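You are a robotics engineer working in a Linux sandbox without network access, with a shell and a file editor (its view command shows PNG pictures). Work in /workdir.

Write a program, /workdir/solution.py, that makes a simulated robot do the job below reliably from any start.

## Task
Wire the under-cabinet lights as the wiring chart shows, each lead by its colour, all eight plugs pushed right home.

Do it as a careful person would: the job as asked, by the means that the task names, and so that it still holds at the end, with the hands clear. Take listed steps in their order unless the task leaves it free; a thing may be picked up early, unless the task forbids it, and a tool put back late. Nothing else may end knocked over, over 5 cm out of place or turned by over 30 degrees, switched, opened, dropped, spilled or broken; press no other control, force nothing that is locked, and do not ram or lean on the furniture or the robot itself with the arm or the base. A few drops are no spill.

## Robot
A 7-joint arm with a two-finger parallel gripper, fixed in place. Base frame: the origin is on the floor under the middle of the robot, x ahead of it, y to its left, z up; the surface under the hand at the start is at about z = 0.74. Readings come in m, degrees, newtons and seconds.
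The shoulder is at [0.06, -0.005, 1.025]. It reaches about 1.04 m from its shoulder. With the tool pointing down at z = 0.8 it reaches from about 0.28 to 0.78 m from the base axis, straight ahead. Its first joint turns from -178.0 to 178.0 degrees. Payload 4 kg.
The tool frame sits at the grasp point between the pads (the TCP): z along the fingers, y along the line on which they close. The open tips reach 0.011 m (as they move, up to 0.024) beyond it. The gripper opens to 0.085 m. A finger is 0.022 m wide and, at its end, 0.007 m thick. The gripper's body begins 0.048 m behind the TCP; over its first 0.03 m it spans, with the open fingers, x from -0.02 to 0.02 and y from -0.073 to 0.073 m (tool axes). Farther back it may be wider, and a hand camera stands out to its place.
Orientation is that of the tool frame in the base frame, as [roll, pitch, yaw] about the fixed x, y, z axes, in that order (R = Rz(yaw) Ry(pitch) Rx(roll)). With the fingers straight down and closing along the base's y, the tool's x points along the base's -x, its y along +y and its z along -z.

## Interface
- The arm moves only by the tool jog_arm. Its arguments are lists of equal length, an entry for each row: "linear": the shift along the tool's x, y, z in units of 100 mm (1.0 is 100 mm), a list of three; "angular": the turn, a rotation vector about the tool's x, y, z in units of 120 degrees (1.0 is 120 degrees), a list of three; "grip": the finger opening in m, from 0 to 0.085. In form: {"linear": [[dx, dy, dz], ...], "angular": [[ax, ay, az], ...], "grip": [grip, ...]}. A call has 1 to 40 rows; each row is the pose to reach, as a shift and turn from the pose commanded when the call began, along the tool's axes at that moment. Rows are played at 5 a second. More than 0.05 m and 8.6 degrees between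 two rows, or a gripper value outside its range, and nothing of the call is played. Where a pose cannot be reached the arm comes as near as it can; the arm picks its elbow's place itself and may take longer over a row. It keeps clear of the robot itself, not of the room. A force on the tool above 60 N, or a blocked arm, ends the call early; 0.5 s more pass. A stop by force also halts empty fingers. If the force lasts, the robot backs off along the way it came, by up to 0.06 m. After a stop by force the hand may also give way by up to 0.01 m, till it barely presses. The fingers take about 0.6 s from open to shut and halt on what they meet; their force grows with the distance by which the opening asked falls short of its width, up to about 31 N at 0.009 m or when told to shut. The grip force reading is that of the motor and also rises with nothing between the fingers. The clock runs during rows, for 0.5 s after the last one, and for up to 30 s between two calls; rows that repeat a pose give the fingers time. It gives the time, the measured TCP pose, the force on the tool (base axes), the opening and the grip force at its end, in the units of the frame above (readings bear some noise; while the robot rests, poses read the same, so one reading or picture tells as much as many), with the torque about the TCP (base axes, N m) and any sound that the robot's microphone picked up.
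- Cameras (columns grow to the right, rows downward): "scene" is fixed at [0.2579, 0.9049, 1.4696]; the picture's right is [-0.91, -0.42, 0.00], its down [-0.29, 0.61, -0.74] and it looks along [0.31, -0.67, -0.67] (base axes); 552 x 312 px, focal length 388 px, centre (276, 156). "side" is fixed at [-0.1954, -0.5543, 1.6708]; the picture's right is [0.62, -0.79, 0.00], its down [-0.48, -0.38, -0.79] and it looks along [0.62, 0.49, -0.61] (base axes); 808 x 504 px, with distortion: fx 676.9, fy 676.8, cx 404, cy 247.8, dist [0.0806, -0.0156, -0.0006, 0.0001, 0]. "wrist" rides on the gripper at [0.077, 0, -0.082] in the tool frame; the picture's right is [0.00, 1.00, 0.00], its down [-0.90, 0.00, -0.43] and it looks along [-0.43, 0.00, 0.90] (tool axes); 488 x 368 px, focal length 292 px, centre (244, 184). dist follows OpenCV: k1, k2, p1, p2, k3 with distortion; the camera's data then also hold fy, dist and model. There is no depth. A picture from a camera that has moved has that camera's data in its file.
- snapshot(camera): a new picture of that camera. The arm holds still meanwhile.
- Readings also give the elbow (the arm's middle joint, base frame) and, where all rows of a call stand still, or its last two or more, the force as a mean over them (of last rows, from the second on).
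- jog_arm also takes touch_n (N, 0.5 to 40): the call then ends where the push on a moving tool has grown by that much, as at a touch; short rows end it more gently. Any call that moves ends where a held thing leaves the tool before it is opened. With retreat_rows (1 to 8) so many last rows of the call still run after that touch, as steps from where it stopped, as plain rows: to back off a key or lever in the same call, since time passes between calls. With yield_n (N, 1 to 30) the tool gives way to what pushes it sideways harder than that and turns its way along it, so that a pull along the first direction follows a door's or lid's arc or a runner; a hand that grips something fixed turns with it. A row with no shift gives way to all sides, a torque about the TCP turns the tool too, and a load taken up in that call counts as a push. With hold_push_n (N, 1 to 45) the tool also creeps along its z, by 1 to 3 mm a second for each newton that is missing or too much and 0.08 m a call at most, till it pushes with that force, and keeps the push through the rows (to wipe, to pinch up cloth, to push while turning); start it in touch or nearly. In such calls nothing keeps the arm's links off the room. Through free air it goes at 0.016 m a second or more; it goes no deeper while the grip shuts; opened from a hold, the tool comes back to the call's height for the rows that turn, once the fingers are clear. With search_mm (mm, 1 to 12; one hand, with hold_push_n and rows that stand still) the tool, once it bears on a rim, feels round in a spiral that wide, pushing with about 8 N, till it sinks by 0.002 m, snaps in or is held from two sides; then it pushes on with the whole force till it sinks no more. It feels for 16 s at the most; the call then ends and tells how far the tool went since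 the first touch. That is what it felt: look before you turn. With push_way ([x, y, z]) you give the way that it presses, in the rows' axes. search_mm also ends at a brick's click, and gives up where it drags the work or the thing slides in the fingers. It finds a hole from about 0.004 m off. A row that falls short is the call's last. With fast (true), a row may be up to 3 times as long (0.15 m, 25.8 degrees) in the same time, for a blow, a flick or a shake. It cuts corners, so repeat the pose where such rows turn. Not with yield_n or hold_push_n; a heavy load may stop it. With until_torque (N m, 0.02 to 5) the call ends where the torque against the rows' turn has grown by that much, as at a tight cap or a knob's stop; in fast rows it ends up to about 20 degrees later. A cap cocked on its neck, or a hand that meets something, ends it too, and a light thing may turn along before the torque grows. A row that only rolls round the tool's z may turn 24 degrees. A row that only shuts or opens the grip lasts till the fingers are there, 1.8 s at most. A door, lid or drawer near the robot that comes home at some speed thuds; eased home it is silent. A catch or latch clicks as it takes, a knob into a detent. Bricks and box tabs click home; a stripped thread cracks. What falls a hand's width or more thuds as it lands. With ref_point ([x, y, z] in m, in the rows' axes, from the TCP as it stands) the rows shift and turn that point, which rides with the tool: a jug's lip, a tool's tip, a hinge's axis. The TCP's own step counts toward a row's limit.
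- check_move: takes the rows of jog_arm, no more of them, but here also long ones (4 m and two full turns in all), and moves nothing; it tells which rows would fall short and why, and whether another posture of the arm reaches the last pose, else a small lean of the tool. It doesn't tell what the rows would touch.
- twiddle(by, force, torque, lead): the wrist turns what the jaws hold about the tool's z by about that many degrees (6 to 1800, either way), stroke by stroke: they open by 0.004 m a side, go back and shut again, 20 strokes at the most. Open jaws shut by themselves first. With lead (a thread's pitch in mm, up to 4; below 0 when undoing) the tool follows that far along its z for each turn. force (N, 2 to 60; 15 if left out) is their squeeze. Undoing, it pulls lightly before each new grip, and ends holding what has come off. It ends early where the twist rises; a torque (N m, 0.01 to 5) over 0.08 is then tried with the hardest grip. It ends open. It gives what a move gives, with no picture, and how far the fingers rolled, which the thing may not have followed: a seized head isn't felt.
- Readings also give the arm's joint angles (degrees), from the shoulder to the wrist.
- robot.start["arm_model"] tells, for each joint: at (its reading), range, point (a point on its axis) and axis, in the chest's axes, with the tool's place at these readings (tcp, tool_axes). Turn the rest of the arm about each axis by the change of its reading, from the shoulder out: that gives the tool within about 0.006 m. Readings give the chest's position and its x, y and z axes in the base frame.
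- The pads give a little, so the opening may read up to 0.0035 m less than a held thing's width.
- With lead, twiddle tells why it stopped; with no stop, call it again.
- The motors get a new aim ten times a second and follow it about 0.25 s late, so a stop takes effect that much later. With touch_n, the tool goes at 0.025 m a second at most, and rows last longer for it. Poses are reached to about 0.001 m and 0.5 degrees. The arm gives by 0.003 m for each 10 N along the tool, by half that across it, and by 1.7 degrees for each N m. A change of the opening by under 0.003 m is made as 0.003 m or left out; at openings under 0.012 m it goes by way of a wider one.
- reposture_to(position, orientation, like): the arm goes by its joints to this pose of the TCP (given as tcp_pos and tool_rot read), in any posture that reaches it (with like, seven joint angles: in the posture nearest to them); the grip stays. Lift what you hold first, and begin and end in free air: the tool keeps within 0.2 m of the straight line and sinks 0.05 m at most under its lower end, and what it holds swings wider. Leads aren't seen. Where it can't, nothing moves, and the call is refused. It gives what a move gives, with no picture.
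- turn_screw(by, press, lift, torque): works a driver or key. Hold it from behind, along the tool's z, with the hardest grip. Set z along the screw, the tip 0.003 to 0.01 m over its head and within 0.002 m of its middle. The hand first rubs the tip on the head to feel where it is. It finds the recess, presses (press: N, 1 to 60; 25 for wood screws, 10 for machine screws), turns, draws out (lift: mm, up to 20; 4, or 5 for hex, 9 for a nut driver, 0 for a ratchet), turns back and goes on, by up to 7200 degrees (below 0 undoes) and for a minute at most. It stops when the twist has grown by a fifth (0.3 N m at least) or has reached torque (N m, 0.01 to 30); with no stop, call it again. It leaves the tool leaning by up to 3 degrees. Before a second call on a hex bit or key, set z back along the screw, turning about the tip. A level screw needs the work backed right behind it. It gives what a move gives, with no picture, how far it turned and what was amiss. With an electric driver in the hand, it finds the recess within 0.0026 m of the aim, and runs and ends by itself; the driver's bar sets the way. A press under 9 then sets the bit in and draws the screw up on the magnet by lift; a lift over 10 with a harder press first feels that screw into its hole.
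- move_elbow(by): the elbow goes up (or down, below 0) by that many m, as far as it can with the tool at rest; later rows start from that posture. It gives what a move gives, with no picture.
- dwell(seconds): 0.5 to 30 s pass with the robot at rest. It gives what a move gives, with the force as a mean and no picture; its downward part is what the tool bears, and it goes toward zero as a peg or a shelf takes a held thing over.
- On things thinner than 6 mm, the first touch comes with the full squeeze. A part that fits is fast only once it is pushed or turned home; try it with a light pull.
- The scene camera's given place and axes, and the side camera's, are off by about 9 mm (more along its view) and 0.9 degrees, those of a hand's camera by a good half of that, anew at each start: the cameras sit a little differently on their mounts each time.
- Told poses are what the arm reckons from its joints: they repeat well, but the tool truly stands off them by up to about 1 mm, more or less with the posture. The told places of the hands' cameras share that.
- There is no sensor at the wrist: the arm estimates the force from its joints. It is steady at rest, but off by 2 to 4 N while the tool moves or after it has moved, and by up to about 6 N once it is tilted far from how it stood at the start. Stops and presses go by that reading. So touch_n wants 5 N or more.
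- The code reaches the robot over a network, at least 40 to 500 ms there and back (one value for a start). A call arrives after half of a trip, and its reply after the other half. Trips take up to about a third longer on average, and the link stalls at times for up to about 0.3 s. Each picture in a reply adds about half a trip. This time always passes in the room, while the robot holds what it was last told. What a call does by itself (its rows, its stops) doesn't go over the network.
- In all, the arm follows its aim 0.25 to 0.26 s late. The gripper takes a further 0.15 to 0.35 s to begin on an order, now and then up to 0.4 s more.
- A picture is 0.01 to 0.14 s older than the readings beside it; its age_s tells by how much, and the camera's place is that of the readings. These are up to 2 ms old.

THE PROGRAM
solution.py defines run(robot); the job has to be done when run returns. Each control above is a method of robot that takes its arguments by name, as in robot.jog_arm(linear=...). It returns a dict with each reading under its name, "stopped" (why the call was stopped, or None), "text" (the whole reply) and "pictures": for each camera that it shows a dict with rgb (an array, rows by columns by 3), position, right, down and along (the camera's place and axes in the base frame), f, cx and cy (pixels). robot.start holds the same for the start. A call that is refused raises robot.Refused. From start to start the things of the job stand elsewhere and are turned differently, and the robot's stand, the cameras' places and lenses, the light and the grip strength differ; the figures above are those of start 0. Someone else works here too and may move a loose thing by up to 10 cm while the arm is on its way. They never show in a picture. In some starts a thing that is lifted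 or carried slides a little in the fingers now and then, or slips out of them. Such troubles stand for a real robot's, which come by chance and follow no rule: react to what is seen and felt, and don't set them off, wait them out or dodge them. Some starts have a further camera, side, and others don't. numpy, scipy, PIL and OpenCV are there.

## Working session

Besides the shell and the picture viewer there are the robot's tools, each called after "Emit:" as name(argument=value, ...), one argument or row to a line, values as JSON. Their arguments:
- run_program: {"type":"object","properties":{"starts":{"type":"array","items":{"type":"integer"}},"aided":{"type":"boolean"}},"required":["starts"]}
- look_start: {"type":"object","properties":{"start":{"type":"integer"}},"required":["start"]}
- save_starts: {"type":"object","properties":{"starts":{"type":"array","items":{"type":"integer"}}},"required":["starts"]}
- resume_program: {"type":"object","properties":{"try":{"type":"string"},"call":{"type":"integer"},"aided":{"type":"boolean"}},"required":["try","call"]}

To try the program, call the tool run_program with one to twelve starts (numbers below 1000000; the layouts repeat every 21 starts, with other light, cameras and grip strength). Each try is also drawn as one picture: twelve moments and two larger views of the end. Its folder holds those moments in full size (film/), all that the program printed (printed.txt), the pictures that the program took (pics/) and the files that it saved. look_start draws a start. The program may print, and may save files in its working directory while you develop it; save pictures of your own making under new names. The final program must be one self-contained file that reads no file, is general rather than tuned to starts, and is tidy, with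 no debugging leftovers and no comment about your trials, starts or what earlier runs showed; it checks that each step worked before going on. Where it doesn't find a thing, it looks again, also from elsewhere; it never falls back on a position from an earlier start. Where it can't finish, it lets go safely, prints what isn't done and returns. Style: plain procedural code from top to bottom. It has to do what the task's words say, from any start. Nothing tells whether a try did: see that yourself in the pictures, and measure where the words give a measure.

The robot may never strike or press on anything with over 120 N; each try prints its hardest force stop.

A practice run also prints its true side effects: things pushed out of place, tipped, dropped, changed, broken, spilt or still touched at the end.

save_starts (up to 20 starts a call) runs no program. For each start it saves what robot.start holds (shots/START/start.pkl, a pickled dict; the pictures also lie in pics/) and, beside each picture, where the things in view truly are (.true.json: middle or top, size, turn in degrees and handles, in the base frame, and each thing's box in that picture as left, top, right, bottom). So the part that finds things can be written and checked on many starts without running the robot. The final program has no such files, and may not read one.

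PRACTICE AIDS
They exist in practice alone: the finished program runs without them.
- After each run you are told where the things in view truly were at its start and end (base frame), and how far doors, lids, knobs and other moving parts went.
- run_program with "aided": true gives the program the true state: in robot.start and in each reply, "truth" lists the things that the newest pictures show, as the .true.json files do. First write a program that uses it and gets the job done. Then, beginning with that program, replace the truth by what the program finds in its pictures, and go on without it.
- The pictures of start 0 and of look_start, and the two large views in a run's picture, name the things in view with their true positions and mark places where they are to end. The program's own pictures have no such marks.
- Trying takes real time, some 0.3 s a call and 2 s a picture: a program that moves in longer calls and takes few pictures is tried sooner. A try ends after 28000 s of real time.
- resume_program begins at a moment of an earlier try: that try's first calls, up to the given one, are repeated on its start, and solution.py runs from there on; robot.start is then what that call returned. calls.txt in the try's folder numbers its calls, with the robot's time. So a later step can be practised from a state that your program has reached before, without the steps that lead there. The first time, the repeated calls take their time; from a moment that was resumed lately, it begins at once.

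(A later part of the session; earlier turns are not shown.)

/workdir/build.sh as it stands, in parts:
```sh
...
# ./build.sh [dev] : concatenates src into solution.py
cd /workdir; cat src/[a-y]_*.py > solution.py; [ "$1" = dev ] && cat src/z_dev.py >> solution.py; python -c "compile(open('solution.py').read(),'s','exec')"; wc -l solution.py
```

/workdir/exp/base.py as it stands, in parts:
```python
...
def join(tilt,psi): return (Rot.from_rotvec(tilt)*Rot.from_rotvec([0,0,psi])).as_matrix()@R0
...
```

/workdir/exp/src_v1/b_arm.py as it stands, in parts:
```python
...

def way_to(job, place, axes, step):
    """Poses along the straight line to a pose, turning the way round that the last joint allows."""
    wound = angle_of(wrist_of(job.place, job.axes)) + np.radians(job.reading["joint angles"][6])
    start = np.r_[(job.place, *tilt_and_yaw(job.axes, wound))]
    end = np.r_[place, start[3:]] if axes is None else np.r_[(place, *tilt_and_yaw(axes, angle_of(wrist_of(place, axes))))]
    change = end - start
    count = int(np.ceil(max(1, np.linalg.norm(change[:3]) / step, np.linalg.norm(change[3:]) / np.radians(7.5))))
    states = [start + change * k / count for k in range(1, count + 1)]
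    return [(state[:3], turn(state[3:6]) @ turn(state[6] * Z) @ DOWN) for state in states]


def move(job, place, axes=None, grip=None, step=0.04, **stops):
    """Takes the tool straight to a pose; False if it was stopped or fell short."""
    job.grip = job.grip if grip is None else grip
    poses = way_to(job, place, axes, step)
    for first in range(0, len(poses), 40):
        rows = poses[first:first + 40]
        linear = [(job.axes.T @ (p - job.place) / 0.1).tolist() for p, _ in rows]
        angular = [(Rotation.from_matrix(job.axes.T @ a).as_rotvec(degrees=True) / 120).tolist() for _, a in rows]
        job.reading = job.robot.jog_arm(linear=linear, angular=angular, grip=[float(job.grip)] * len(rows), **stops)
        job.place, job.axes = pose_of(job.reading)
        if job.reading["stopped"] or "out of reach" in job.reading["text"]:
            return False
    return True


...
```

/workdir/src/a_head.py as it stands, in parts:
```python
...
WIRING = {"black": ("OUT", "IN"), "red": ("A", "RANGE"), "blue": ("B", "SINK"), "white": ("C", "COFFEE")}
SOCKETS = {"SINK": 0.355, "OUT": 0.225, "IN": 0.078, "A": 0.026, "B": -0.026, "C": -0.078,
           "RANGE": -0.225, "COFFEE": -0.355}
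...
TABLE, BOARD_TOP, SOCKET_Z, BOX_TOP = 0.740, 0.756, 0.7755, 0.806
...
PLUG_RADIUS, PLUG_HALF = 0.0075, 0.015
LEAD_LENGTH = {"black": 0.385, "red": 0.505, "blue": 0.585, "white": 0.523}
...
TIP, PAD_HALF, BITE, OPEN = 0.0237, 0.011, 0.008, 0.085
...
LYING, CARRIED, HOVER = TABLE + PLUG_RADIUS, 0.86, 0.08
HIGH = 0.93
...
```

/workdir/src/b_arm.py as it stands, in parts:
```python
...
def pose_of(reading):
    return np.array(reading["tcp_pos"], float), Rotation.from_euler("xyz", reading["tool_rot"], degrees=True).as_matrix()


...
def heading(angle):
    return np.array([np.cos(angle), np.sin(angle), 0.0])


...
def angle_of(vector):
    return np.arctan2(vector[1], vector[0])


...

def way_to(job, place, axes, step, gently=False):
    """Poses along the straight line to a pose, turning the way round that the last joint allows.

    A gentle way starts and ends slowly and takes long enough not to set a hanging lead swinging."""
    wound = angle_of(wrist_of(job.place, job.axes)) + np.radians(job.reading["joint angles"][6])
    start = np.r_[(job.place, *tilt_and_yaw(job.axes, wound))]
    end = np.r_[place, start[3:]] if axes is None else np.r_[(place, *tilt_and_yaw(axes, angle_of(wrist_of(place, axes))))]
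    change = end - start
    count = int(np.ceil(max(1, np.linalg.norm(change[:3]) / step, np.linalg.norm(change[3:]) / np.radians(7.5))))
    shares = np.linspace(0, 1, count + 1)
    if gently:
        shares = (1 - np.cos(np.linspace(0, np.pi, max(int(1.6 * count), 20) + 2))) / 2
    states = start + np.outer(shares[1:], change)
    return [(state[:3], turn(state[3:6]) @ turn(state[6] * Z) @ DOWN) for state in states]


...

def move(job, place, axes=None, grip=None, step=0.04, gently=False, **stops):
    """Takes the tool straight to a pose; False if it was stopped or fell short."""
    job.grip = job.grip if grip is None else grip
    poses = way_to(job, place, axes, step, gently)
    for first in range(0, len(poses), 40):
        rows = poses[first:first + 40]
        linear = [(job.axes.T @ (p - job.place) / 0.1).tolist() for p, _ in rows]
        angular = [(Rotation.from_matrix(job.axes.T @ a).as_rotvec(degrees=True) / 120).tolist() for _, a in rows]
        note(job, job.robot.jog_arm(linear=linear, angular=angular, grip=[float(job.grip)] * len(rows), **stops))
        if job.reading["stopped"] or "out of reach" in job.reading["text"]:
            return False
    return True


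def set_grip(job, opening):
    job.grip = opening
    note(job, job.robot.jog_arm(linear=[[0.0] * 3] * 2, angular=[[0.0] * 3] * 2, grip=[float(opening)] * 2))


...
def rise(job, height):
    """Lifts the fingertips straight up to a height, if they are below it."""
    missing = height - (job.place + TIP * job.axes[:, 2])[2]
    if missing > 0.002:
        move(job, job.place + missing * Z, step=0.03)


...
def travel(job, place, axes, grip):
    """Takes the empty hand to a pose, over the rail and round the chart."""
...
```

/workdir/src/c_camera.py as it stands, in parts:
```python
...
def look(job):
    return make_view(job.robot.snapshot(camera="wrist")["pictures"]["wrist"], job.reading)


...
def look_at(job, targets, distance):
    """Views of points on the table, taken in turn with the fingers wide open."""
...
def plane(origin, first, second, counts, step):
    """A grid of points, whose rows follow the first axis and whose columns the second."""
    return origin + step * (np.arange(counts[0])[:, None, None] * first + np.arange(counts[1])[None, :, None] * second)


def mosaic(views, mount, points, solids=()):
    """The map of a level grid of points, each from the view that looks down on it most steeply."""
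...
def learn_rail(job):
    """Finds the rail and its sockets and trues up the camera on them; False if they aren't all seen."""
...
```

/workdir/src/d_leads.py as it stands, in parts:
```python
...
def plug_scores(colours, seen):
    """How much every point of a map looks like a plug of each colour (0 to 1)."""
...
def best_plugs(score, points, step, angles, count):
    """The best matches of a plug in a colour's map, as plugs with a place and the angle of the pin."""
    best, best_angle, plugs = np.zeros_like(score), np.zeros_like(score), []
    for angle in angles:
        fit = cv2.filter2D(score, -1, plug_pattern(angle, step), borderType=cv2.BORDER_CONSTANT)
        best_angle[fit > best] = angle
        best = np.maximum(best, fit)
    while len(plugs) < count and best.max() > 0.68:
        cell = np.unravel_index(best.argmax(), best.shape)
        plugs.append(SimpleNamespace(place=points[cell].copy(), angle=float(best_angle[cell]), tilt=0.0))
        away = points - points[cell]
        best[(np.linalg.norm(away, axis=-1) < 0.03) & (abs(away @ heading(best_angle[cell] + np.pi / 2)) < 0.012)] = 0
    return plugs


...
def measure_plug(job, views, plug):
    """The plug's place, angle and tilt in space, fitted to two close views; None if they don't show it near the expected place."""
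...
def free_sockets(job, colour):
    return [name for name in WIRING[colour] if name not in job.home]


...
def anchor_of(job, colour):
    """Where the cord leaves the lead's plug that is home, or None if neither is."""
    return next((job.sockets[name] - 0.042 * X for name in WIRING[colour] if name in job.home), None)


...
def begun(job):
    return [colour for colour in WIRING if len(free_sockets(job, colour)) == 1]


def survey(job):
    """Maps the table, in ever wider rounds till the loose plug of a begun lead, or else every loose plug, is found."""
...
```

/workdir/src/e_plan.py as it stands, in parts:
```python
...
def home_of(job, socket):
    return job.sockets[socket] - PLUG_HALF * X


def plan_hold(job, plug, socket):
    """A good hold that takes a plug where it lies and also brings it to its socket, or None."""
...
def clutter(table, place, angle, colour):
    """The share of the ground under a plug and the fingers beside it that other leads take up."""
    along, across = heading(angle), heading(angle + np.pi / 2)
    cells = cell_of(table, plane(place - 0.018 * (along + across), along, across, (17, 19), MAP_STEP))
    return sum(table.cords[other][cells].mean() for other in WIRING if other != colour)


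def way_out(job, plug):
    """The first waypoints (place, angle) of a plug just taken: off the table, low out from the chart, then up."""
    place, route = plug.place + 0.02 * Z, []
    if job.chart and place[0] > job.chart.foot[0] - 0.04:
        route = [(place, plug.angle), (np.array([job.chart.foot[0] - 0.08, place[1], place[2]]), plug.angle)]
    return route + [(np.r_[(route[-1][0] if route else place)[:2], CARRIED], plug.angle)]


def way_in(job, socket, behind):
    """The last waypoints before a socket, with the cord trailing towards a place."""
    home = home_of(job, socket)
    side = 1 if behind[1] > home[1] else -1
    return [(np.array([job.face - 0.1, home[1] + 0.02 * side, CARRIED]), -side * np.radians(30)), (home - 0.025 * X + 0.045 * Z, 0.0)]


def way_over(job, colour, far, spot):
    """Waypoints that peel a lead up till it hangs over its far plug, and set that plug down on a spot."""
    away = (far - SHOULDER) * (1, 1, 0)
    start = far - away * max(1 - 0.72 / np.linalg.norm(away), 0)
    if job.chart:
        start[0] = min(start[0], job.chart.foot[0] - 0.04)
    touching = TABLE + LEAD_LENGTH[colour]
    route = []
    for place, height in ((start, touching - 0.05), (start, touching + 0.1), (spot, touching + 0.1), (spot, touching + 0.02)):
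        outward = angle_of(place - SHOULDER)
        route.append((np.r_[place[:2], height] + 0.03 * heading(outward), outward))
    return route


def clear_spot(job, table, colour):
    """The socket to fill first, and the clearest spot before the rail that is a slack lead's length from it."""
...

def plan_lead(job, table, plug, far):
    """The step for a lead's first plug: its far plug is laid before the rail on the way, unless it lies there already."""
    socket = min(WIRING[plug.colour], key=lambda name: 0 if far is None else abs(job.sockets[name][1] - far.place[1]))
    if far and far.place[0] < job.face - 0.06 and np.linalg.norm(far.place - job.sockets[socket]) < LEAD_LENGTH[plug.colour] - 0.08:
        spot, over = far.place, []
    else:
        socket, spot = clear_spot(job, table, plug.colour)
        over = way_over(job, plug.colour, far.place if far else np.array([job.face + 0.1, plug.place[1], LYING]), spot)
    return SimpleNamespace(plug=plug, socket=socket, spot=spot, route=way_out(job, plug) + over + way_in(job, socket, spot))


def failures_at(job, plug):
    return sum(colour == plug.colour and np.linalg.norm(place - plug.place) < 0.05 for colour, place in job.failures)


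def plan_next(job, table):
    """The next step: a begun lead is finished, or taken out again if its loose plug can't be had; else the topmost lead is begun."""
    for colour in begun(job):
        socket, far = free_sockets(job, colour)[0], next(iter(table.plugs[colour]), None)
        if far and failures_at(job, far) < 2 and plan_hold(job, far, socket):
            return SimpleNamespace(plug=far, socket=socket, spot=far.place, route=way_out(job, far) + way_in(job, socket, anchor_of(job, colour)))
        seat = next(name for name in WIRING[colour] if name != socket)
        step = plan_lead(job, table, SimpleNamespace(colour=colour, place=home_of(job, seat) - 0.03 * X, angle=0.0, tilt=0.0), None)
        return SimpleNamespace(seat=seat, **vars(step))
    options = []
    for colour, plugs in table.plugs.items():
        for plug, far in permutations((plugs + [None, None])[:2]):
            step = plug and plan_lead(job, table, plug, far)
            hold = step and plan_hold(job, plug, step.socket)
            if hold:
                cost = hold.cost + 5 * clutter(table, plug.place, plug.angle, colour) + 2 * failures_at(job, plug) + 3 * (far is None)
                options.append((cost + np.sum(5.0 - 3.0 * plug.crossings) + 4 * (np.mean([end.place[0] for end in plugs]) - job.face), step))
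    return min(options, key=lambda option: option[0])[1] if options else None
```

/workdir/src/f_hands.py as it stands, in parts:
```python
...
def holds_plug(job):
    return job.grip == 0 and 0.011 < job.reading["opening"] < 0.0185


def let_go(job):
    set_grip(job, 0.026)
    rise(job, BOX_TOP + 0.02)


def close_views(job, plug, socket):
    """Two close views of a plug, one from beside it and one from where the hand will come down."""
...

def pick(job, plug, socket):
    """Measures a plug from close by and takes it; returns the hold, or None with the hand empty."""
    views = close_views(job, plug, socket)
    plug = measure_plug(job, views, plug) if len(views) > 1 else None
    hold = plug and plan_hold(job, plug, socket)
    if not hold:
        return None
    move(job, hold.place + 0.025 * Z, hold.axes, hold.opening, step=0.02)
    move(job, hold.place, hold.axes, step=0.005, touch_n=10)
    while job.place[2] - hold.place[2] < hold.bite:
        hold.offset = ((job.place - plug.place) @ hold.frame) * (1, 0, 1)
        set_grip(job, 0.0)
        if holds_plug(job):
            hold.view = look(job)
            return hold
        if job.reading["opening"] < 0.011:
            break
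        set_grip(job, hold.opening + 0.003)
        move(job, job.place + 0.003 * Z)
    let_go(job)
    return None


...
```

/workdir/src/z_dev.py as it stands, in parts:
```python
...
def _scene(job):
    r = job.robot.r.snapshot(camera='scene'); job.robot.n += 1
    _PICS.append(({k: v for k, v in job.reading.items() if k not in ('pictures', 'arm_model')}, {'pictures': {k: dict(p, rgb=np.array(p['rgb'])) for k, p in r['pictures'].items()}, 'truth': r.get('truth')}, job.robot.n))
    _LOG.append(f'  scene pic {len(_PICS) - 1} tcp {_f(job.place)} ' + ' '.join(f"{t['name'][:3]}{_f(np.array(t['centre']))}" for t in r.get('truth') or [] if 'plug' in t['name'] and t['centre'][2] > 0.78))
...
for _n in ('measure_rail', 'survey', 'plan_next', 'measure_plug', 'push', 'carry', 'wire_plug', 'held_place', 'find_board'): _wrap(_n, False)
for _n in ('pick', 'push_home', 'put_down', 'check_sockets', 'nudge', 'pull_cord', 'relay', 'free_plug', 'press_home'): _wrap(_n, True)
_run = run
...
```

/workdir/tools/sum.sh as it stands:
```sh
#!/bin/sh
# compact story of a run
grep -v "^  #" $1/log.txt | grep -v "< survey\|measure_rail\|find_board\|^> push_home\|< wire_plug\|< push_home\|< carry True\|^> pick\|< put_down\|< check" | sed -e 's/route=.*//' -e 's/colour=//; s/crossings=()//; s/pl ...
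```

```bash
cd /workdir && python - <<'E'
import re
def sub(f, a, b):
    s = open(f).read(); assert a in s, (f, a); open(f, 'w').write(s.replace(a, b))
# arm: no gentle mode
sub('src/b_arm.py', '''def way_to(job, place, axes, step, gently=False):
    """Poses along the straight line to a pose, turning the way round that the last joint allows.

    A gentle way starts and ends slowly and takes long enough not to set a hanging lead swinging."""
''', '''def way_to(job, place, axes, step):
    """Poses along the straight line to a pose, turning the way round that the last joint allows."""
''')
sub('src/b_arm.py', '''    shares = np.linspace(0, 1, count + 1)
    if gently:
        shares = (1 - np.cos(np.linspace(0, np.pi, max(int(1.6 * count), 20) + 2))) / 2
    states = start + np.outer(shares[1:], change)
''', '''    states = np.linspace(start, end, count + 1)[1:]
''')
sub('src/b_arm.py', "step=0.04, gently=False, **stops", "step=0.04, **stops")
sub('src/b_arm.py', "way_to(job, place, axes, step, gently)", "way_to(job, place, axes, step)")
sub('src/d_leads.py', "angle=float(best_angle[cell]), tilt=0.0))", "angle=float(best_angle[cell]), tilt=0.0, seat=None))")
sub('src/e_plan.py', "+ 0.03 * heading(outward), outward))", "+ 0.06 * heading(outward), outward))")
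s = open('src/e_plan.py').read()
s = s[:s.index('def plan_lead')] + '''def plan_lead(job, table, plug, far):
    """The step for a lead's first plug: its far plug is laid before the rail on the way, unless it lies well there already."""
    socket, other = sorted(WIRING[plug.colour], key=lambda name: -abs(job.sockets[name][1] - (far or plug).place[1]))
    if (far and not plug.seat and far.place[0] < job.face - 0.06 and plan_hold(job, far, other)
            and np.linalg.norm(far.place - job.sockets[socket]) < LEAD_LENGTH[plug.colour] - 0.08):
        spot, over = far.place, []
    else:
        socket, spot = clear_spot(job, table, plug.colour)
        over = way_over(job, plug.colour, (far or plug).place, spot)
    return SimpleNamespace(plug=plug, socket=socket, spot=spot, route=way_out(job, plug) + over + way_in(job, socket, spot))


def failures_at(job, plug):
    return sum(colour == plug.colour and np.linalg.norm(place - plug.place) < 0.05 for colour, place in job.failures)


def seated_plug(job, colour, socket):
    return SimpleNamespace(colour=colour, place=home_of(job, socket), angle=0.0, tilt=0.0, seat=socket)


def plan_next(job, table):
    """The next step: a begun lead is finished, or taken out again if its loose plug can't be had; else the topmost lead is begun."""
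    for colour in begun(job):
        socket, far = free_sockets(job, colour)[0], next(iter(table.plugs[colour]), None)
        if far and failures_at(job, far) < 2 and plan_hold(job, far, socket):
            route = way_out(job, far) + way_in(job, socket, anchor_of(job, colour))
            return SimpleNamespace(plug=far, socket=socket, spot=far.place, route=route)
        return plan_lead(job, table, seated_plug(job, colour, next(name for name in WIRING[colour] if name != socket)), far)
    options = []
    for colour, plugs in table.plugs.items():
        for plug, far in permutations((plugs + [None, None])[:2]):
            step = plug and plan_lead(job, table, plug, far)
            hold = step and plan_hold(job, plug, step.socket)
            if hold:
                cost = hold.cost + 5 * clutter(table, plug.place, plug.angle, colour) + 2 * failures_at(job, plug) + 3 * (far is None)
                options.append((cost + np.sum(5.0 - 3.0 * plug.crossings) + 4 * (np.mean([end.place[0] for end in plugs]) - job.face), step))
    return min(options, key=lambda option: option[0])[1] if options else None
'''
open('src/e_plan.py', 'w').write(s)
sub('src/e_plan.py', '''    place, route = plug.place + 0.02 * Z, []
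''', '''    place, route = plug.place + (-0.03 * X if plug.seat else 0.02 * Z), []
''')
s = open('src/f_hands.py').read()
s = s[:s.index('def pick')] + '''def grasp(job, plug, hold):
    """Comes down on a plug and shuts the fingers, a little higher each time that they catch a cord with it."""
    move(job, hold.place + 0.025 * Z, hold.axes, hold.opening, step=0.02)
    move(job, hold.place, hold.axes, step=0.005, touch_n=10)
    while job.place[2] - hold.place[2] < hold.bite:
        hold.offset = ((job.place - plug.place) @ hold.frame) * (1, 0, 1)
        set_grip(job, 0.0)
        if holds_plug(job) or job.reading["opening"] < 0.011:
            break
        set_grip(job, hold.opening + 0.003)
        move(job, job.place + 0.003 * Z)
    return holds_plug(job)


def pick(job, plug, socket):
    """Measures a loose plug from close by and takes it; returns the hold, or None."""
    views = close_views(job, plug, socket)
    plug = measure_plug(job, views, plug) if len(views) > 1 else None
    hold = plug and plan_hold(job, plug, socket)
    return hold if hold and grasp(job, plug, hold) else None


def unplug(job, plug):
    """Draws a plug straight out of its socket; returns the hold, or None."""
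    hold = plan_hold(job, plug, plug.seat)
    if not (hold and travel(job, hold.place + HOVER * Z, hold.axes, hold.opening) and grasp(job, plug, hold)):
        return None
    move(job, job.place - 0.035 * X, step=0.004)
    if not holds_plug(job):
        return None
    job.home.remove(plug.seat)
    return hold


def carry(job, hold, route):
    """Takes the held plug along waypoints, passing over those out of reach; False if it is lost or held back."""
    for pose in filter(None, (carry_pose(hold, place, angle) for place, angle in route)):
        aloft = min(job.place[2], pose[0][2]) > 1.05 and np.linalg.norm((pose[0] - job.place)[:2]) > 0.05
        (swing if aloft else move)(job, *pose)
        if not holds_plug(job) or np.linalg.norm(job.reading["force"]) > 15:
            return False
    return True


def push(job, goal):
    """Pushes the held plug on from 14 mm before its goal and eases off again; True if it snapped home."""
    aim, unloaded = -0.014, job.reading["force"][0]
    for stride in (0.012,) + (0.005,) * 8:
        move(job, job.place + stride * X, step=0.003)
        depth, force, snapped = (job.place - goal)[0], unloaded - job.reading["force"][0], "snap" in job.reading["text"]
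        aim = depth if job.reading["stopped"] else aim + stride
        if snapped or job.reading["stopped"] or not holds_plug(job) or force > (12 if depth < -0.0075 else 46):
            break
    move(job, job.place + (depth - aim) * X, step=0.006)
    return snapped


def push_home(job, hold, socket):
    """Pushes the held plug in till it snaps home, trying a little to each side if the pin misses the hole."""
    for left, up in ((0, 0), (0, 1), (0, -1), (1, 0), (-1, 0)):
        goal, axes = carry_pose(hold, home_of(job, socket) + 0.0035 * (left * Y + up * Z), 0.0)
        if not (move(job, goal - 0.02 * X, axes, step=0.015) and move(job, goal - 0.014 * X, axes, step=0.005) and holds_plug(job)):
            break
        if push(job, goal):
            return True
        move(job, job.place - 0.02 * X, step=0.005)
    return False


def put_down(job, hold):
    """Lays the held plug on the table before the rail, straight across from where it is."""
    here, angle = job.place - hold.offset[2] * Z, angle_of(job.axes[:, 0])
    place = np.array([job.face - 0.11, here[1], LYING])
    for point in (np.r_[here[:2], CARRIED], np.r_[place[:2], CARRIED], place + 0.02 * Z):
        carry(job, hold, [(point, angle)])
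    move(job, job.place - 0.02 * Z, step=0.005, touch_n=8)


def wire_plug(job, step):
    """Takes one plug to its socket and lets go; False if it isn't home afterwards."""
    hold = unplug(job, step.plug) if step.plug.seat else pick(job, step.plug, step.socket)
    home = hold is not None and carry(job, hold, step.route) and push_home(job, hold, step.socket)
    if home:
        job.home.append(step.socket)
        job.spot = step.spot
    elif hold and holds_plug(job):
        put_down(job, hold)
    let_go(job)
    return home


def check_sockets(job):
    """Strikes off the sockets that show no plug of their colour; returns the step for a plug that stands proud, if one does."""
    views = look_at(job, [np.array([job.face - 0.01, job.middle + y, SOCKET_Z]) for y in (0.29, 0.0, -0.29)], 0.22)
    step = None
    for colour, socket in ((colour, name) for colour, names in WIRING.items() for name in names):
        points = plane(job.sockets[socket] + (-0.045, -0.008, 0.003), X, Y, (70, 33), 0.0005)
        body = points[plug_scores(*mosaic(views, job.mount, points))[colour].mean(1) > 0.65, 0, 0]
        if len(body) < 16:
            job.home.remove(socket)
        elif job.sockets[socket][0] - body.min() > 2 * PLUG_HALF + 0.004:
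            plug = seated_plug(job, colour, socket)
            step = SimpleNamespace(plug=plug, socket=socket, spot=plug.place, route=[])
    return step
'''
open('src/f_hands.py', 'w').write(s)
open('src/g_run.py', 'w').write('''

def wire_leads(job):
    """Works plug by plug, looking anew before each, till all are seen to be home; False if it gives up."""
    while len(job.failures) < 12:
        if len(job.home) < len(SOCKETS):
            step = plan_next(job, survey(job))
        else:
            step = check_sockets(job)
            if not step and len(job.home) == len(SOCKETS):
                return True
        done = step is not None and wire_plug(job, step)
        if not done or step.plug.seat:
            job.failures.append((step.plug.colour, step.plug.place) if step else (None, None))
    return False


def run(robot):
    place, axes = pose_of(robot.start)
    job = SimpleNamespace(robot=robot, reading=robot.start, place=place, axes=axes, grip=OPEN, chart=None, home=[],
                          failures=[], spot=None)
    if not learn_rail(job):
        print("Not done: the rail's sockets weren't found, so nothing was plugged in.")
        return
    finished = wire_leads(job)
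    rise(job, HIGH)
    missing = ", ".join(name for name in SOCKETS if name not in job.home)
    if finished:
        print("All eight plugs are home.")
    else:
        print(f"Not done: no plug is home in {missing}." if missing else "Not done: a plug doesn't look to be right home.")
''')
s = open('src/z_dev.py').read()
s = s.replace("for _n in ('pick', 'push_home',", '''_swing0 = swing
def swing(job, place, axes):
    if job.grip == 0 and _FILM: _scene(job)
    _swing0(job, place, axes)
    if job.grip == 0 and _FILM: _scene(job)
_push0 = push
def push(job, goal):
    if _FILM: look(job)
    return _push0(job, goal)
_FILM = True
for _n in ('pick', 'unplug', 'push_home',''')
open('src/z_dev.py', 'w').write(s)
E
./build.sh dev && python tools/t6.py 2>&1 | tail -15 | cut -c1-200
```

```text
985 solution.py
0 black [0.64 0.22] OUT [0.38 0.15] 0.1s 8/0.63 38/0.58 53/0.52 38/0.21 38/0.21 8/0.50 8/0.56
1 white [ 0.73 -0.14] C [ 0.33 -0.24] 0.1s 8/0.68 8/0.61 8/0.61 53/0.52 68/0.47 38/0.22 38/0.22 8/0.30 8/0.36
3 red [ 0.61 -0.12] RANGE [ 0.38 -0.47] 0.1s 8/0.56 38/0.53 53/0.47 38/0.42 38/0.42 8/0.34 8/0.38
7 black [0.58 0.17] OUT [0.33 0.25] 0.1s 8/0.57 38/0.58 53/0.52 38/0.22 38/0.22 8/0.55 8/0.62
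8 red [ 0.66 -0.05] RANGE [0.33 0.47] 0.1s 8/0.60 38/0.54 53/0.48 38/0.40 38/0.40 8/0.29 8/0.33
10 white [ 0.57 -0.23] C [ 0.33 -0.24] 0.1s 8/0.54 38/0.44 53/0.38 38/0.22 38/0.22 8/0.30 8/0.36
13 red [ 0.63 -0.1 ] RANGE [0.33 0.42] 0.1s 8/0.58 38/0.58 68/0.47 38/0.36 38/0.36 8/0.28 8/0.32
15 red [0.63 0.2 ] RANGE [0.38 0.2 ] 0.2s 8/0.58 38/0.49 53/0.43 38/0.23 38/0.23 8/0.32 8/0.38
17 black [0.6  0.45] IN [0.33 0.5 ] 0.2s 8/0.68 38/0.36 38/0.36 38/0.43 38/0.43 8/0.38 8/0.39
18 red [0.63 0.  ] RANGE [ 0.38 -0.37] 0.1s 8/0.57 38/0.58 68/0.47 38/0.34 38/0.34 8/0.32 8/0.37
20 white [0.68 0.34] C [ 0.38 -0.34] 0.2s 8/0.68 38/0.46 53/0.40 38/0.32 38/0.32 8/0.32 8/0.38
```

Emit:
run_program(
  starts=[1,13],
  aided=true,
)

```text
start 1: the program ran to its end; ended at 443 s after 275 calls; force stops 0; side effects: none; picture: runs/019_start1/film.png
truly, at the start (base frame, m): black lead middle [0.626, 0.31, 0.744]; black plug middle [0.611, 0.497, 0.747], turned -89.0 degrees; black plug middle [0.555, 0.146, 0.748], turned -135.0 degrees; red lead middle [0.617, 0.15, 0.743]; red plug middle [0.575, 0.398, 0.747], turned 114.0 degrees; red plug middle [0.66, -0.099, 0.747], turned -101.0 degrees; blue lead middle [0.636, 0.295, 0.744]; blue plug middle [0.654, 0.586, 0.747], turned -29.0 degrees; blue plug middle [0.58, 0.008, 0.747], turned -123.0 degrees; white lead middle [0.716, 0.12, 0.743]; white plug middle [0.697, 0.382, 0.747], turned -82.0 degrees; white plug middle [0.734, -0.142, 0.747], turned -88.0 degrees
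truly, at the end (base frame, m): black lead middle [0.357, 0.408, 0.756]; black plug middle [0.455, 0.328, 0.774], turned 124.0 degrees; black plug middle [0.454, 0.475, 0.775], turned -2.0 degrees; red lead middle [0.334, 0.16, 0.756]; red plug middle [0.455, 0.025, 0.774], turned 90.0 degrees; red plug middle [0.454, 0.276, 0.773], turned 178.0 degrees; blue lead middle [0.333, 0.412, 0.754]; blue plug middle [0.455, 0.605, 0.774], turned -90.0 degrees; blue plug middle [0.454, 0.224, 0.774], turned -8.0 degrees; white lead middle [0.332, 0.037, 0.753]; white plug middle [0.455, 0.172, 0.774], turned -173.0 degrees; white plug middle [0.455, -0.105, 0.774], turned -139.0 degrees
All eight plugs are home.
[] real 708s

start 13: the program ran to its end; ended at 447 s after 274 calls; force stops 0; side effects: none; picture: runs/019_start13/film.png
truly, at the start (base frame, m): black lead middle [0.614, 0.41, 0.745]; black plug middle [0.602, 0.602, 0.747], turned -15.0 degrees; black plug middle [0.637, 0.219, 0.748], turned -78.0 degrees; red lead middle [0.641, 0.145, 0.744]; red plug middle [0.735, 0.353, 0.748], turned -145.0 degrees; red plug middle [0.632, -0.103, 0.747], turned 143.0 degrees; blue lead middle [0.656, 0.416, 0.743]; blue plug middle [0.637, 0.707, 0.747], turned -90.0 degrees; blue plug middle [0.673, 0.124, 0.748], turned -88.0 degrees; white lead middle [0.657, 0.209, 0.743]; white plug middle [0.617, 0.467, 0.747], turned 172.0 degrees; white plug middle [0.701, -0.048, 0.747], turned -57.0 degrees
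truly, at the end (base frame, m): black lead middle [0.357, 0.394, 0.761]; black plug middle [0.455, 0.328, 0.774], turned 90.0 degrees; black plug middle [0.454, 0.475, 0.775], turned 179.0 degrees; red lead middle [0.335, 0.155, 0.753]; red plug middle [0.455, 0.276, 0.774], turned -41.0 degrees; red plug middle [0.455, 0.025, 0.774], turned 173.0 degrees; blue lead middle [0.334, 0.415, 0.753]; blue plug middle [0.455, 0.605, 0.774], turned 81.0 degrees; blue plug middle [0.455, 0.224, 0.774], turned 58.0 degrees; white lead middle [0.331, 0.034, 0.758]; white plug middle [0.454, -0.105, 0.775], turned -3.0 degrees; white plug middle [0.455, 0.172, 0.774], turned 90.0 degrees
All eight plugs are home.
[] real 796s
```

```bash
cd /workdir && cp -r src exp/src_v2a; tools/sum.sh runs/019_start1 | cut -c1-150 | head -70; grep -h "snap" runs/019_start*/log.txt | awk '{print $4}' | tr '\n' ' '
```

```text
< plan_next {(0.7357,-0.1446,0.7475) angle=4.817 seat=None white } socket=COFFEE spot=(0.3597,0.2268,0.7475) 
  true red plug [0.66, -0.099, 0.747] tilt 90 yaw -101.0 [0.74, 0.755] in hand (-0.0422,-0.014,0.0998)
  true white plug [0.734, -0.142, 0.747] tilt 90 yaw -88.0 [0.74, 0.755] in hand (-0.0113,0.0003,0.0979)
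< measure_plug {white place=(0.7337,-0.1432,0.7476) angle=4.784 tilt=-0.005}
< pick {pitch=0.140 opening=0.026 offset=(-0.0051,0,0.0186) bite=0.005 cost=0.000}
  scene pic 17 tcp (0.7121,0.394,1.369) whi(0.707,0.387,0.84) whi(0.728,0.405,1.363)
  scene pic 18 tcp (0.3967,0.2547,1.376) whi(0.354,0.232,0.854) whi(0.407,0.264,1.362)
  true white plug [0.44, -0.105, 0.775] tilt 92 yaw 179.0 [0.766, 0.783] in hand (0.0024,-0.0011,0.0194)
< push True
< plan_next {(0.3557,0.1974,0.7475) angle=0.838 seat=None white } socket=C spot=(0.3557,0.1974,0.7475) 
  true white plug [0.357, 0.197, 0.747] tilt 90 yaw -97.0 [0.74, 0.755] in hand (-0.0074,0.0008,0.0994)
< measure_plug {white place=(0.3568,0.1969,0.7476) angle=0.762 tilt=-0.006}
< pick {pitch=0.140 opening=0.026 offset=(-0.0057,0,0.0182) bite=0.005 cost=0.000}
  true white plug [0.44, 0.172, 0.775] tilt 90 yaw 176.0 [0.768, 0.783] in hand (0.0024,-0.0003,0.0197)
< push True
< plan_next {(0.6117,0.4954,0.7475) angle=1.885 seat=None black crossings=(0.5489)} socket=IN spot=(0.3597,0.5625,0.7475) 
  true black plug [0.611, 0.497, 0.747] tilt 90 yaw -89.0 [0.74, 0.755] in hand (-0.0082,-0.0062,0.1017)
< measure_plug {black place=(0.6126,0.4963,0.7479) angle=1.822 tilt=-0.028}
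< pick {pitch=0.262 opening=0.026 offset=(-0.0077,0,0.02) bite=0.004 cost=0.122}
  scene pic 32 tcp (0.5932,0.153,1.239) bla(0.61,0.159,1.224) bla(0.54,0.138,0.857)
  scene pic 33 tcp (0.3792,0.6012,1.238) bla(0.387,0.617,1.224) bla(0.369,0.543,0.858)
  true black plug [0.44, 0.328, 0.775] tilt 91 yaw -13.0 [0.767, 0.783] in hand (0.0013,-0.0005,0.0219)
< push True
< plan_next {(0.3617,0.5594,0.7475) angle=0.628 seat=None black } socket=OUT spot=(0.3617,0.5594,0.7475) 
  true black plug [0.359, 0.559, 0.747] tilt 90 yaw -67.0 [0.74, 0.755] in hand (-0.0101,-0.001,0.0977)
< measure_plug {black place=(0.3593,0.5582,0.7481) angle=0.751 tilt=-0.042}
< pick {pitch=0.140 opening=0.026 offset=(-0.0052,0,0.0178) bite=0.005 cost=0.000}
  true black plug [0.44, 0.475, 0.775] tilt 87 yaw -6.0 [0.766, 0.783] in hand (0.0028,0,0.019)
< push True
< plan_next {(0.5957,-0.0706,0.7475) angle=5.027 seat=None blue } socket=B spot=(0.3597,0.5784,0.7475) 
  true blue plug [0.597, -0.071, 0.747] tilt 90 yaw -139.0 [0.74, 0.755] in hand (-0.0076,-0.0006,0.0993)
< measure_plug {blue place=(0.597,-0.0705,0.7475) angle=5.096 tilt=-0.001}
< pick {pitch=0.140 opening=0.026 offset=(-0.0034,0,0.019) bite=0.005 cost=0.000}
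  scene pic 47 tcp (0.6392,0.4925,1.434) blu(0.628,0.518,0.846) blu(0.653,0.505,1.428)
  scene pic 48 tcp (0.3778,0.6152,1.432) blu(0.349,0.556,0.847) blu(0.385,0.632,1.427)
  true blue plug [0.441, 0.224, 0.776] tilt 90 yaw 5.0 [0.768, 0.784] in hand (0.0009,-0.0004,0.0192)
< push True
< plan_next {(0.4437,0.5234,0.7475) angle=0.419 seat=None blue } socket=SINK spot=(0.4437,0.5234,0.7475) 
  true black plug [0.454, 0.475, 0.775] tilt 88 yaw -2.0 [0.766, 0.783] in hand (-0.0204,0.0483,0.0662)
< measure_plug {blue place=(0.4425,0.5231,0.7478) angle=0.361 tilt=0.020}
< pick {pitch=0.262 opening=0.026 offset=(-0.0079,0,0.0187) bite=0.005 cost=0.122}
  true blue plug [0.441, 0.604, 0.775] tilt 91 yaw -90.0 [0.767, 0.783] in hand (0.0025,0,0.0207)
< push True
< plan_next {(0.6597,-0.1006,0.7475) angle=4.817 seat=None red } socket=A spot=(0.3597,0.0005,0.7475) 
  true red plug [0.66, -0.099, 0.747] tilt 90 yaw -108.0 [0.74, 0.755] in hand (-0.0104,-0.0009,0.0984)
< measure_plug {red place=(0.6607,-0.0994,0.7476) angle=4.887 tilt=0.009}
< pick {pitch=0.140 opening=0.026 offset=(-0.0043,0,0.0181) bite=0.005 cost=0.000}
  scene pic 62 tcp (0.6091,0.4287,1.355) red(0.577,0.392,0.85) red(0.621,0.439,1.347)
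  scene pic 63 tcp (0.407,0.0006,1.359) red(0.381,-0.008,0.855) red(0.42,0.001,1.345)
  true red plug [0.441, 0.276, 0.775] tilt 94 yaw -180.0 [0.766, 0.785] in hand (0.0016,-0.0006,0.0194)
< push True
< plan_next {(0.3797,-0.0206,0.7475) angle=5.445 seat=None red } socket=RANGE spot=(0.3797,-0.0206,0.7475) 
  true red plug [0.379, -0.019, 0.747] tilt 90 yaw 41.0 [0.74, 0.755] in hand (-0.0102,-0.001,0.0979)
< measure_plug {red place=(0.3793,-0.0187,0.7476) angle=5.427 tilt=0.008}
< pick {pitch=0.140 opening=0.026 offset=(-0.0051,0,0.0177) bite=0.005 cost=0.000}
  true red plug [0.442, 0.025, 0.775] tilt 92 yaw 90.0 [0.767, 0.784] in hand (0.0034,-0.0006,0.0195)
< push True
> check_sockets 
chart {foot=(0.7496,0.2944,0.74) half=0.211} failures []
F(-12.5,-0.8,2.7) F(-21.4,-0.7,6.2) F(-12.8,-2,3.6) F(-18.4,-6.3,5.9) F(-13.5,-0.7,3.5) F(-18.4,-7.5,3.6) F(-20.5,-1.3,4) F(-22.1,-1.1,6.2) F(-19.2,-2.5,7.4) F(-8.7,-2.4,3.3) F(-19.6,-0.5,6.5) F(-18.6,-8,5.1) F(-13.8,-1.4,3.3) F(-15.5,-6.6,6.3) F(-12.2,-1.2,4.3) F(-21.8,-1.1,11.9) 
```

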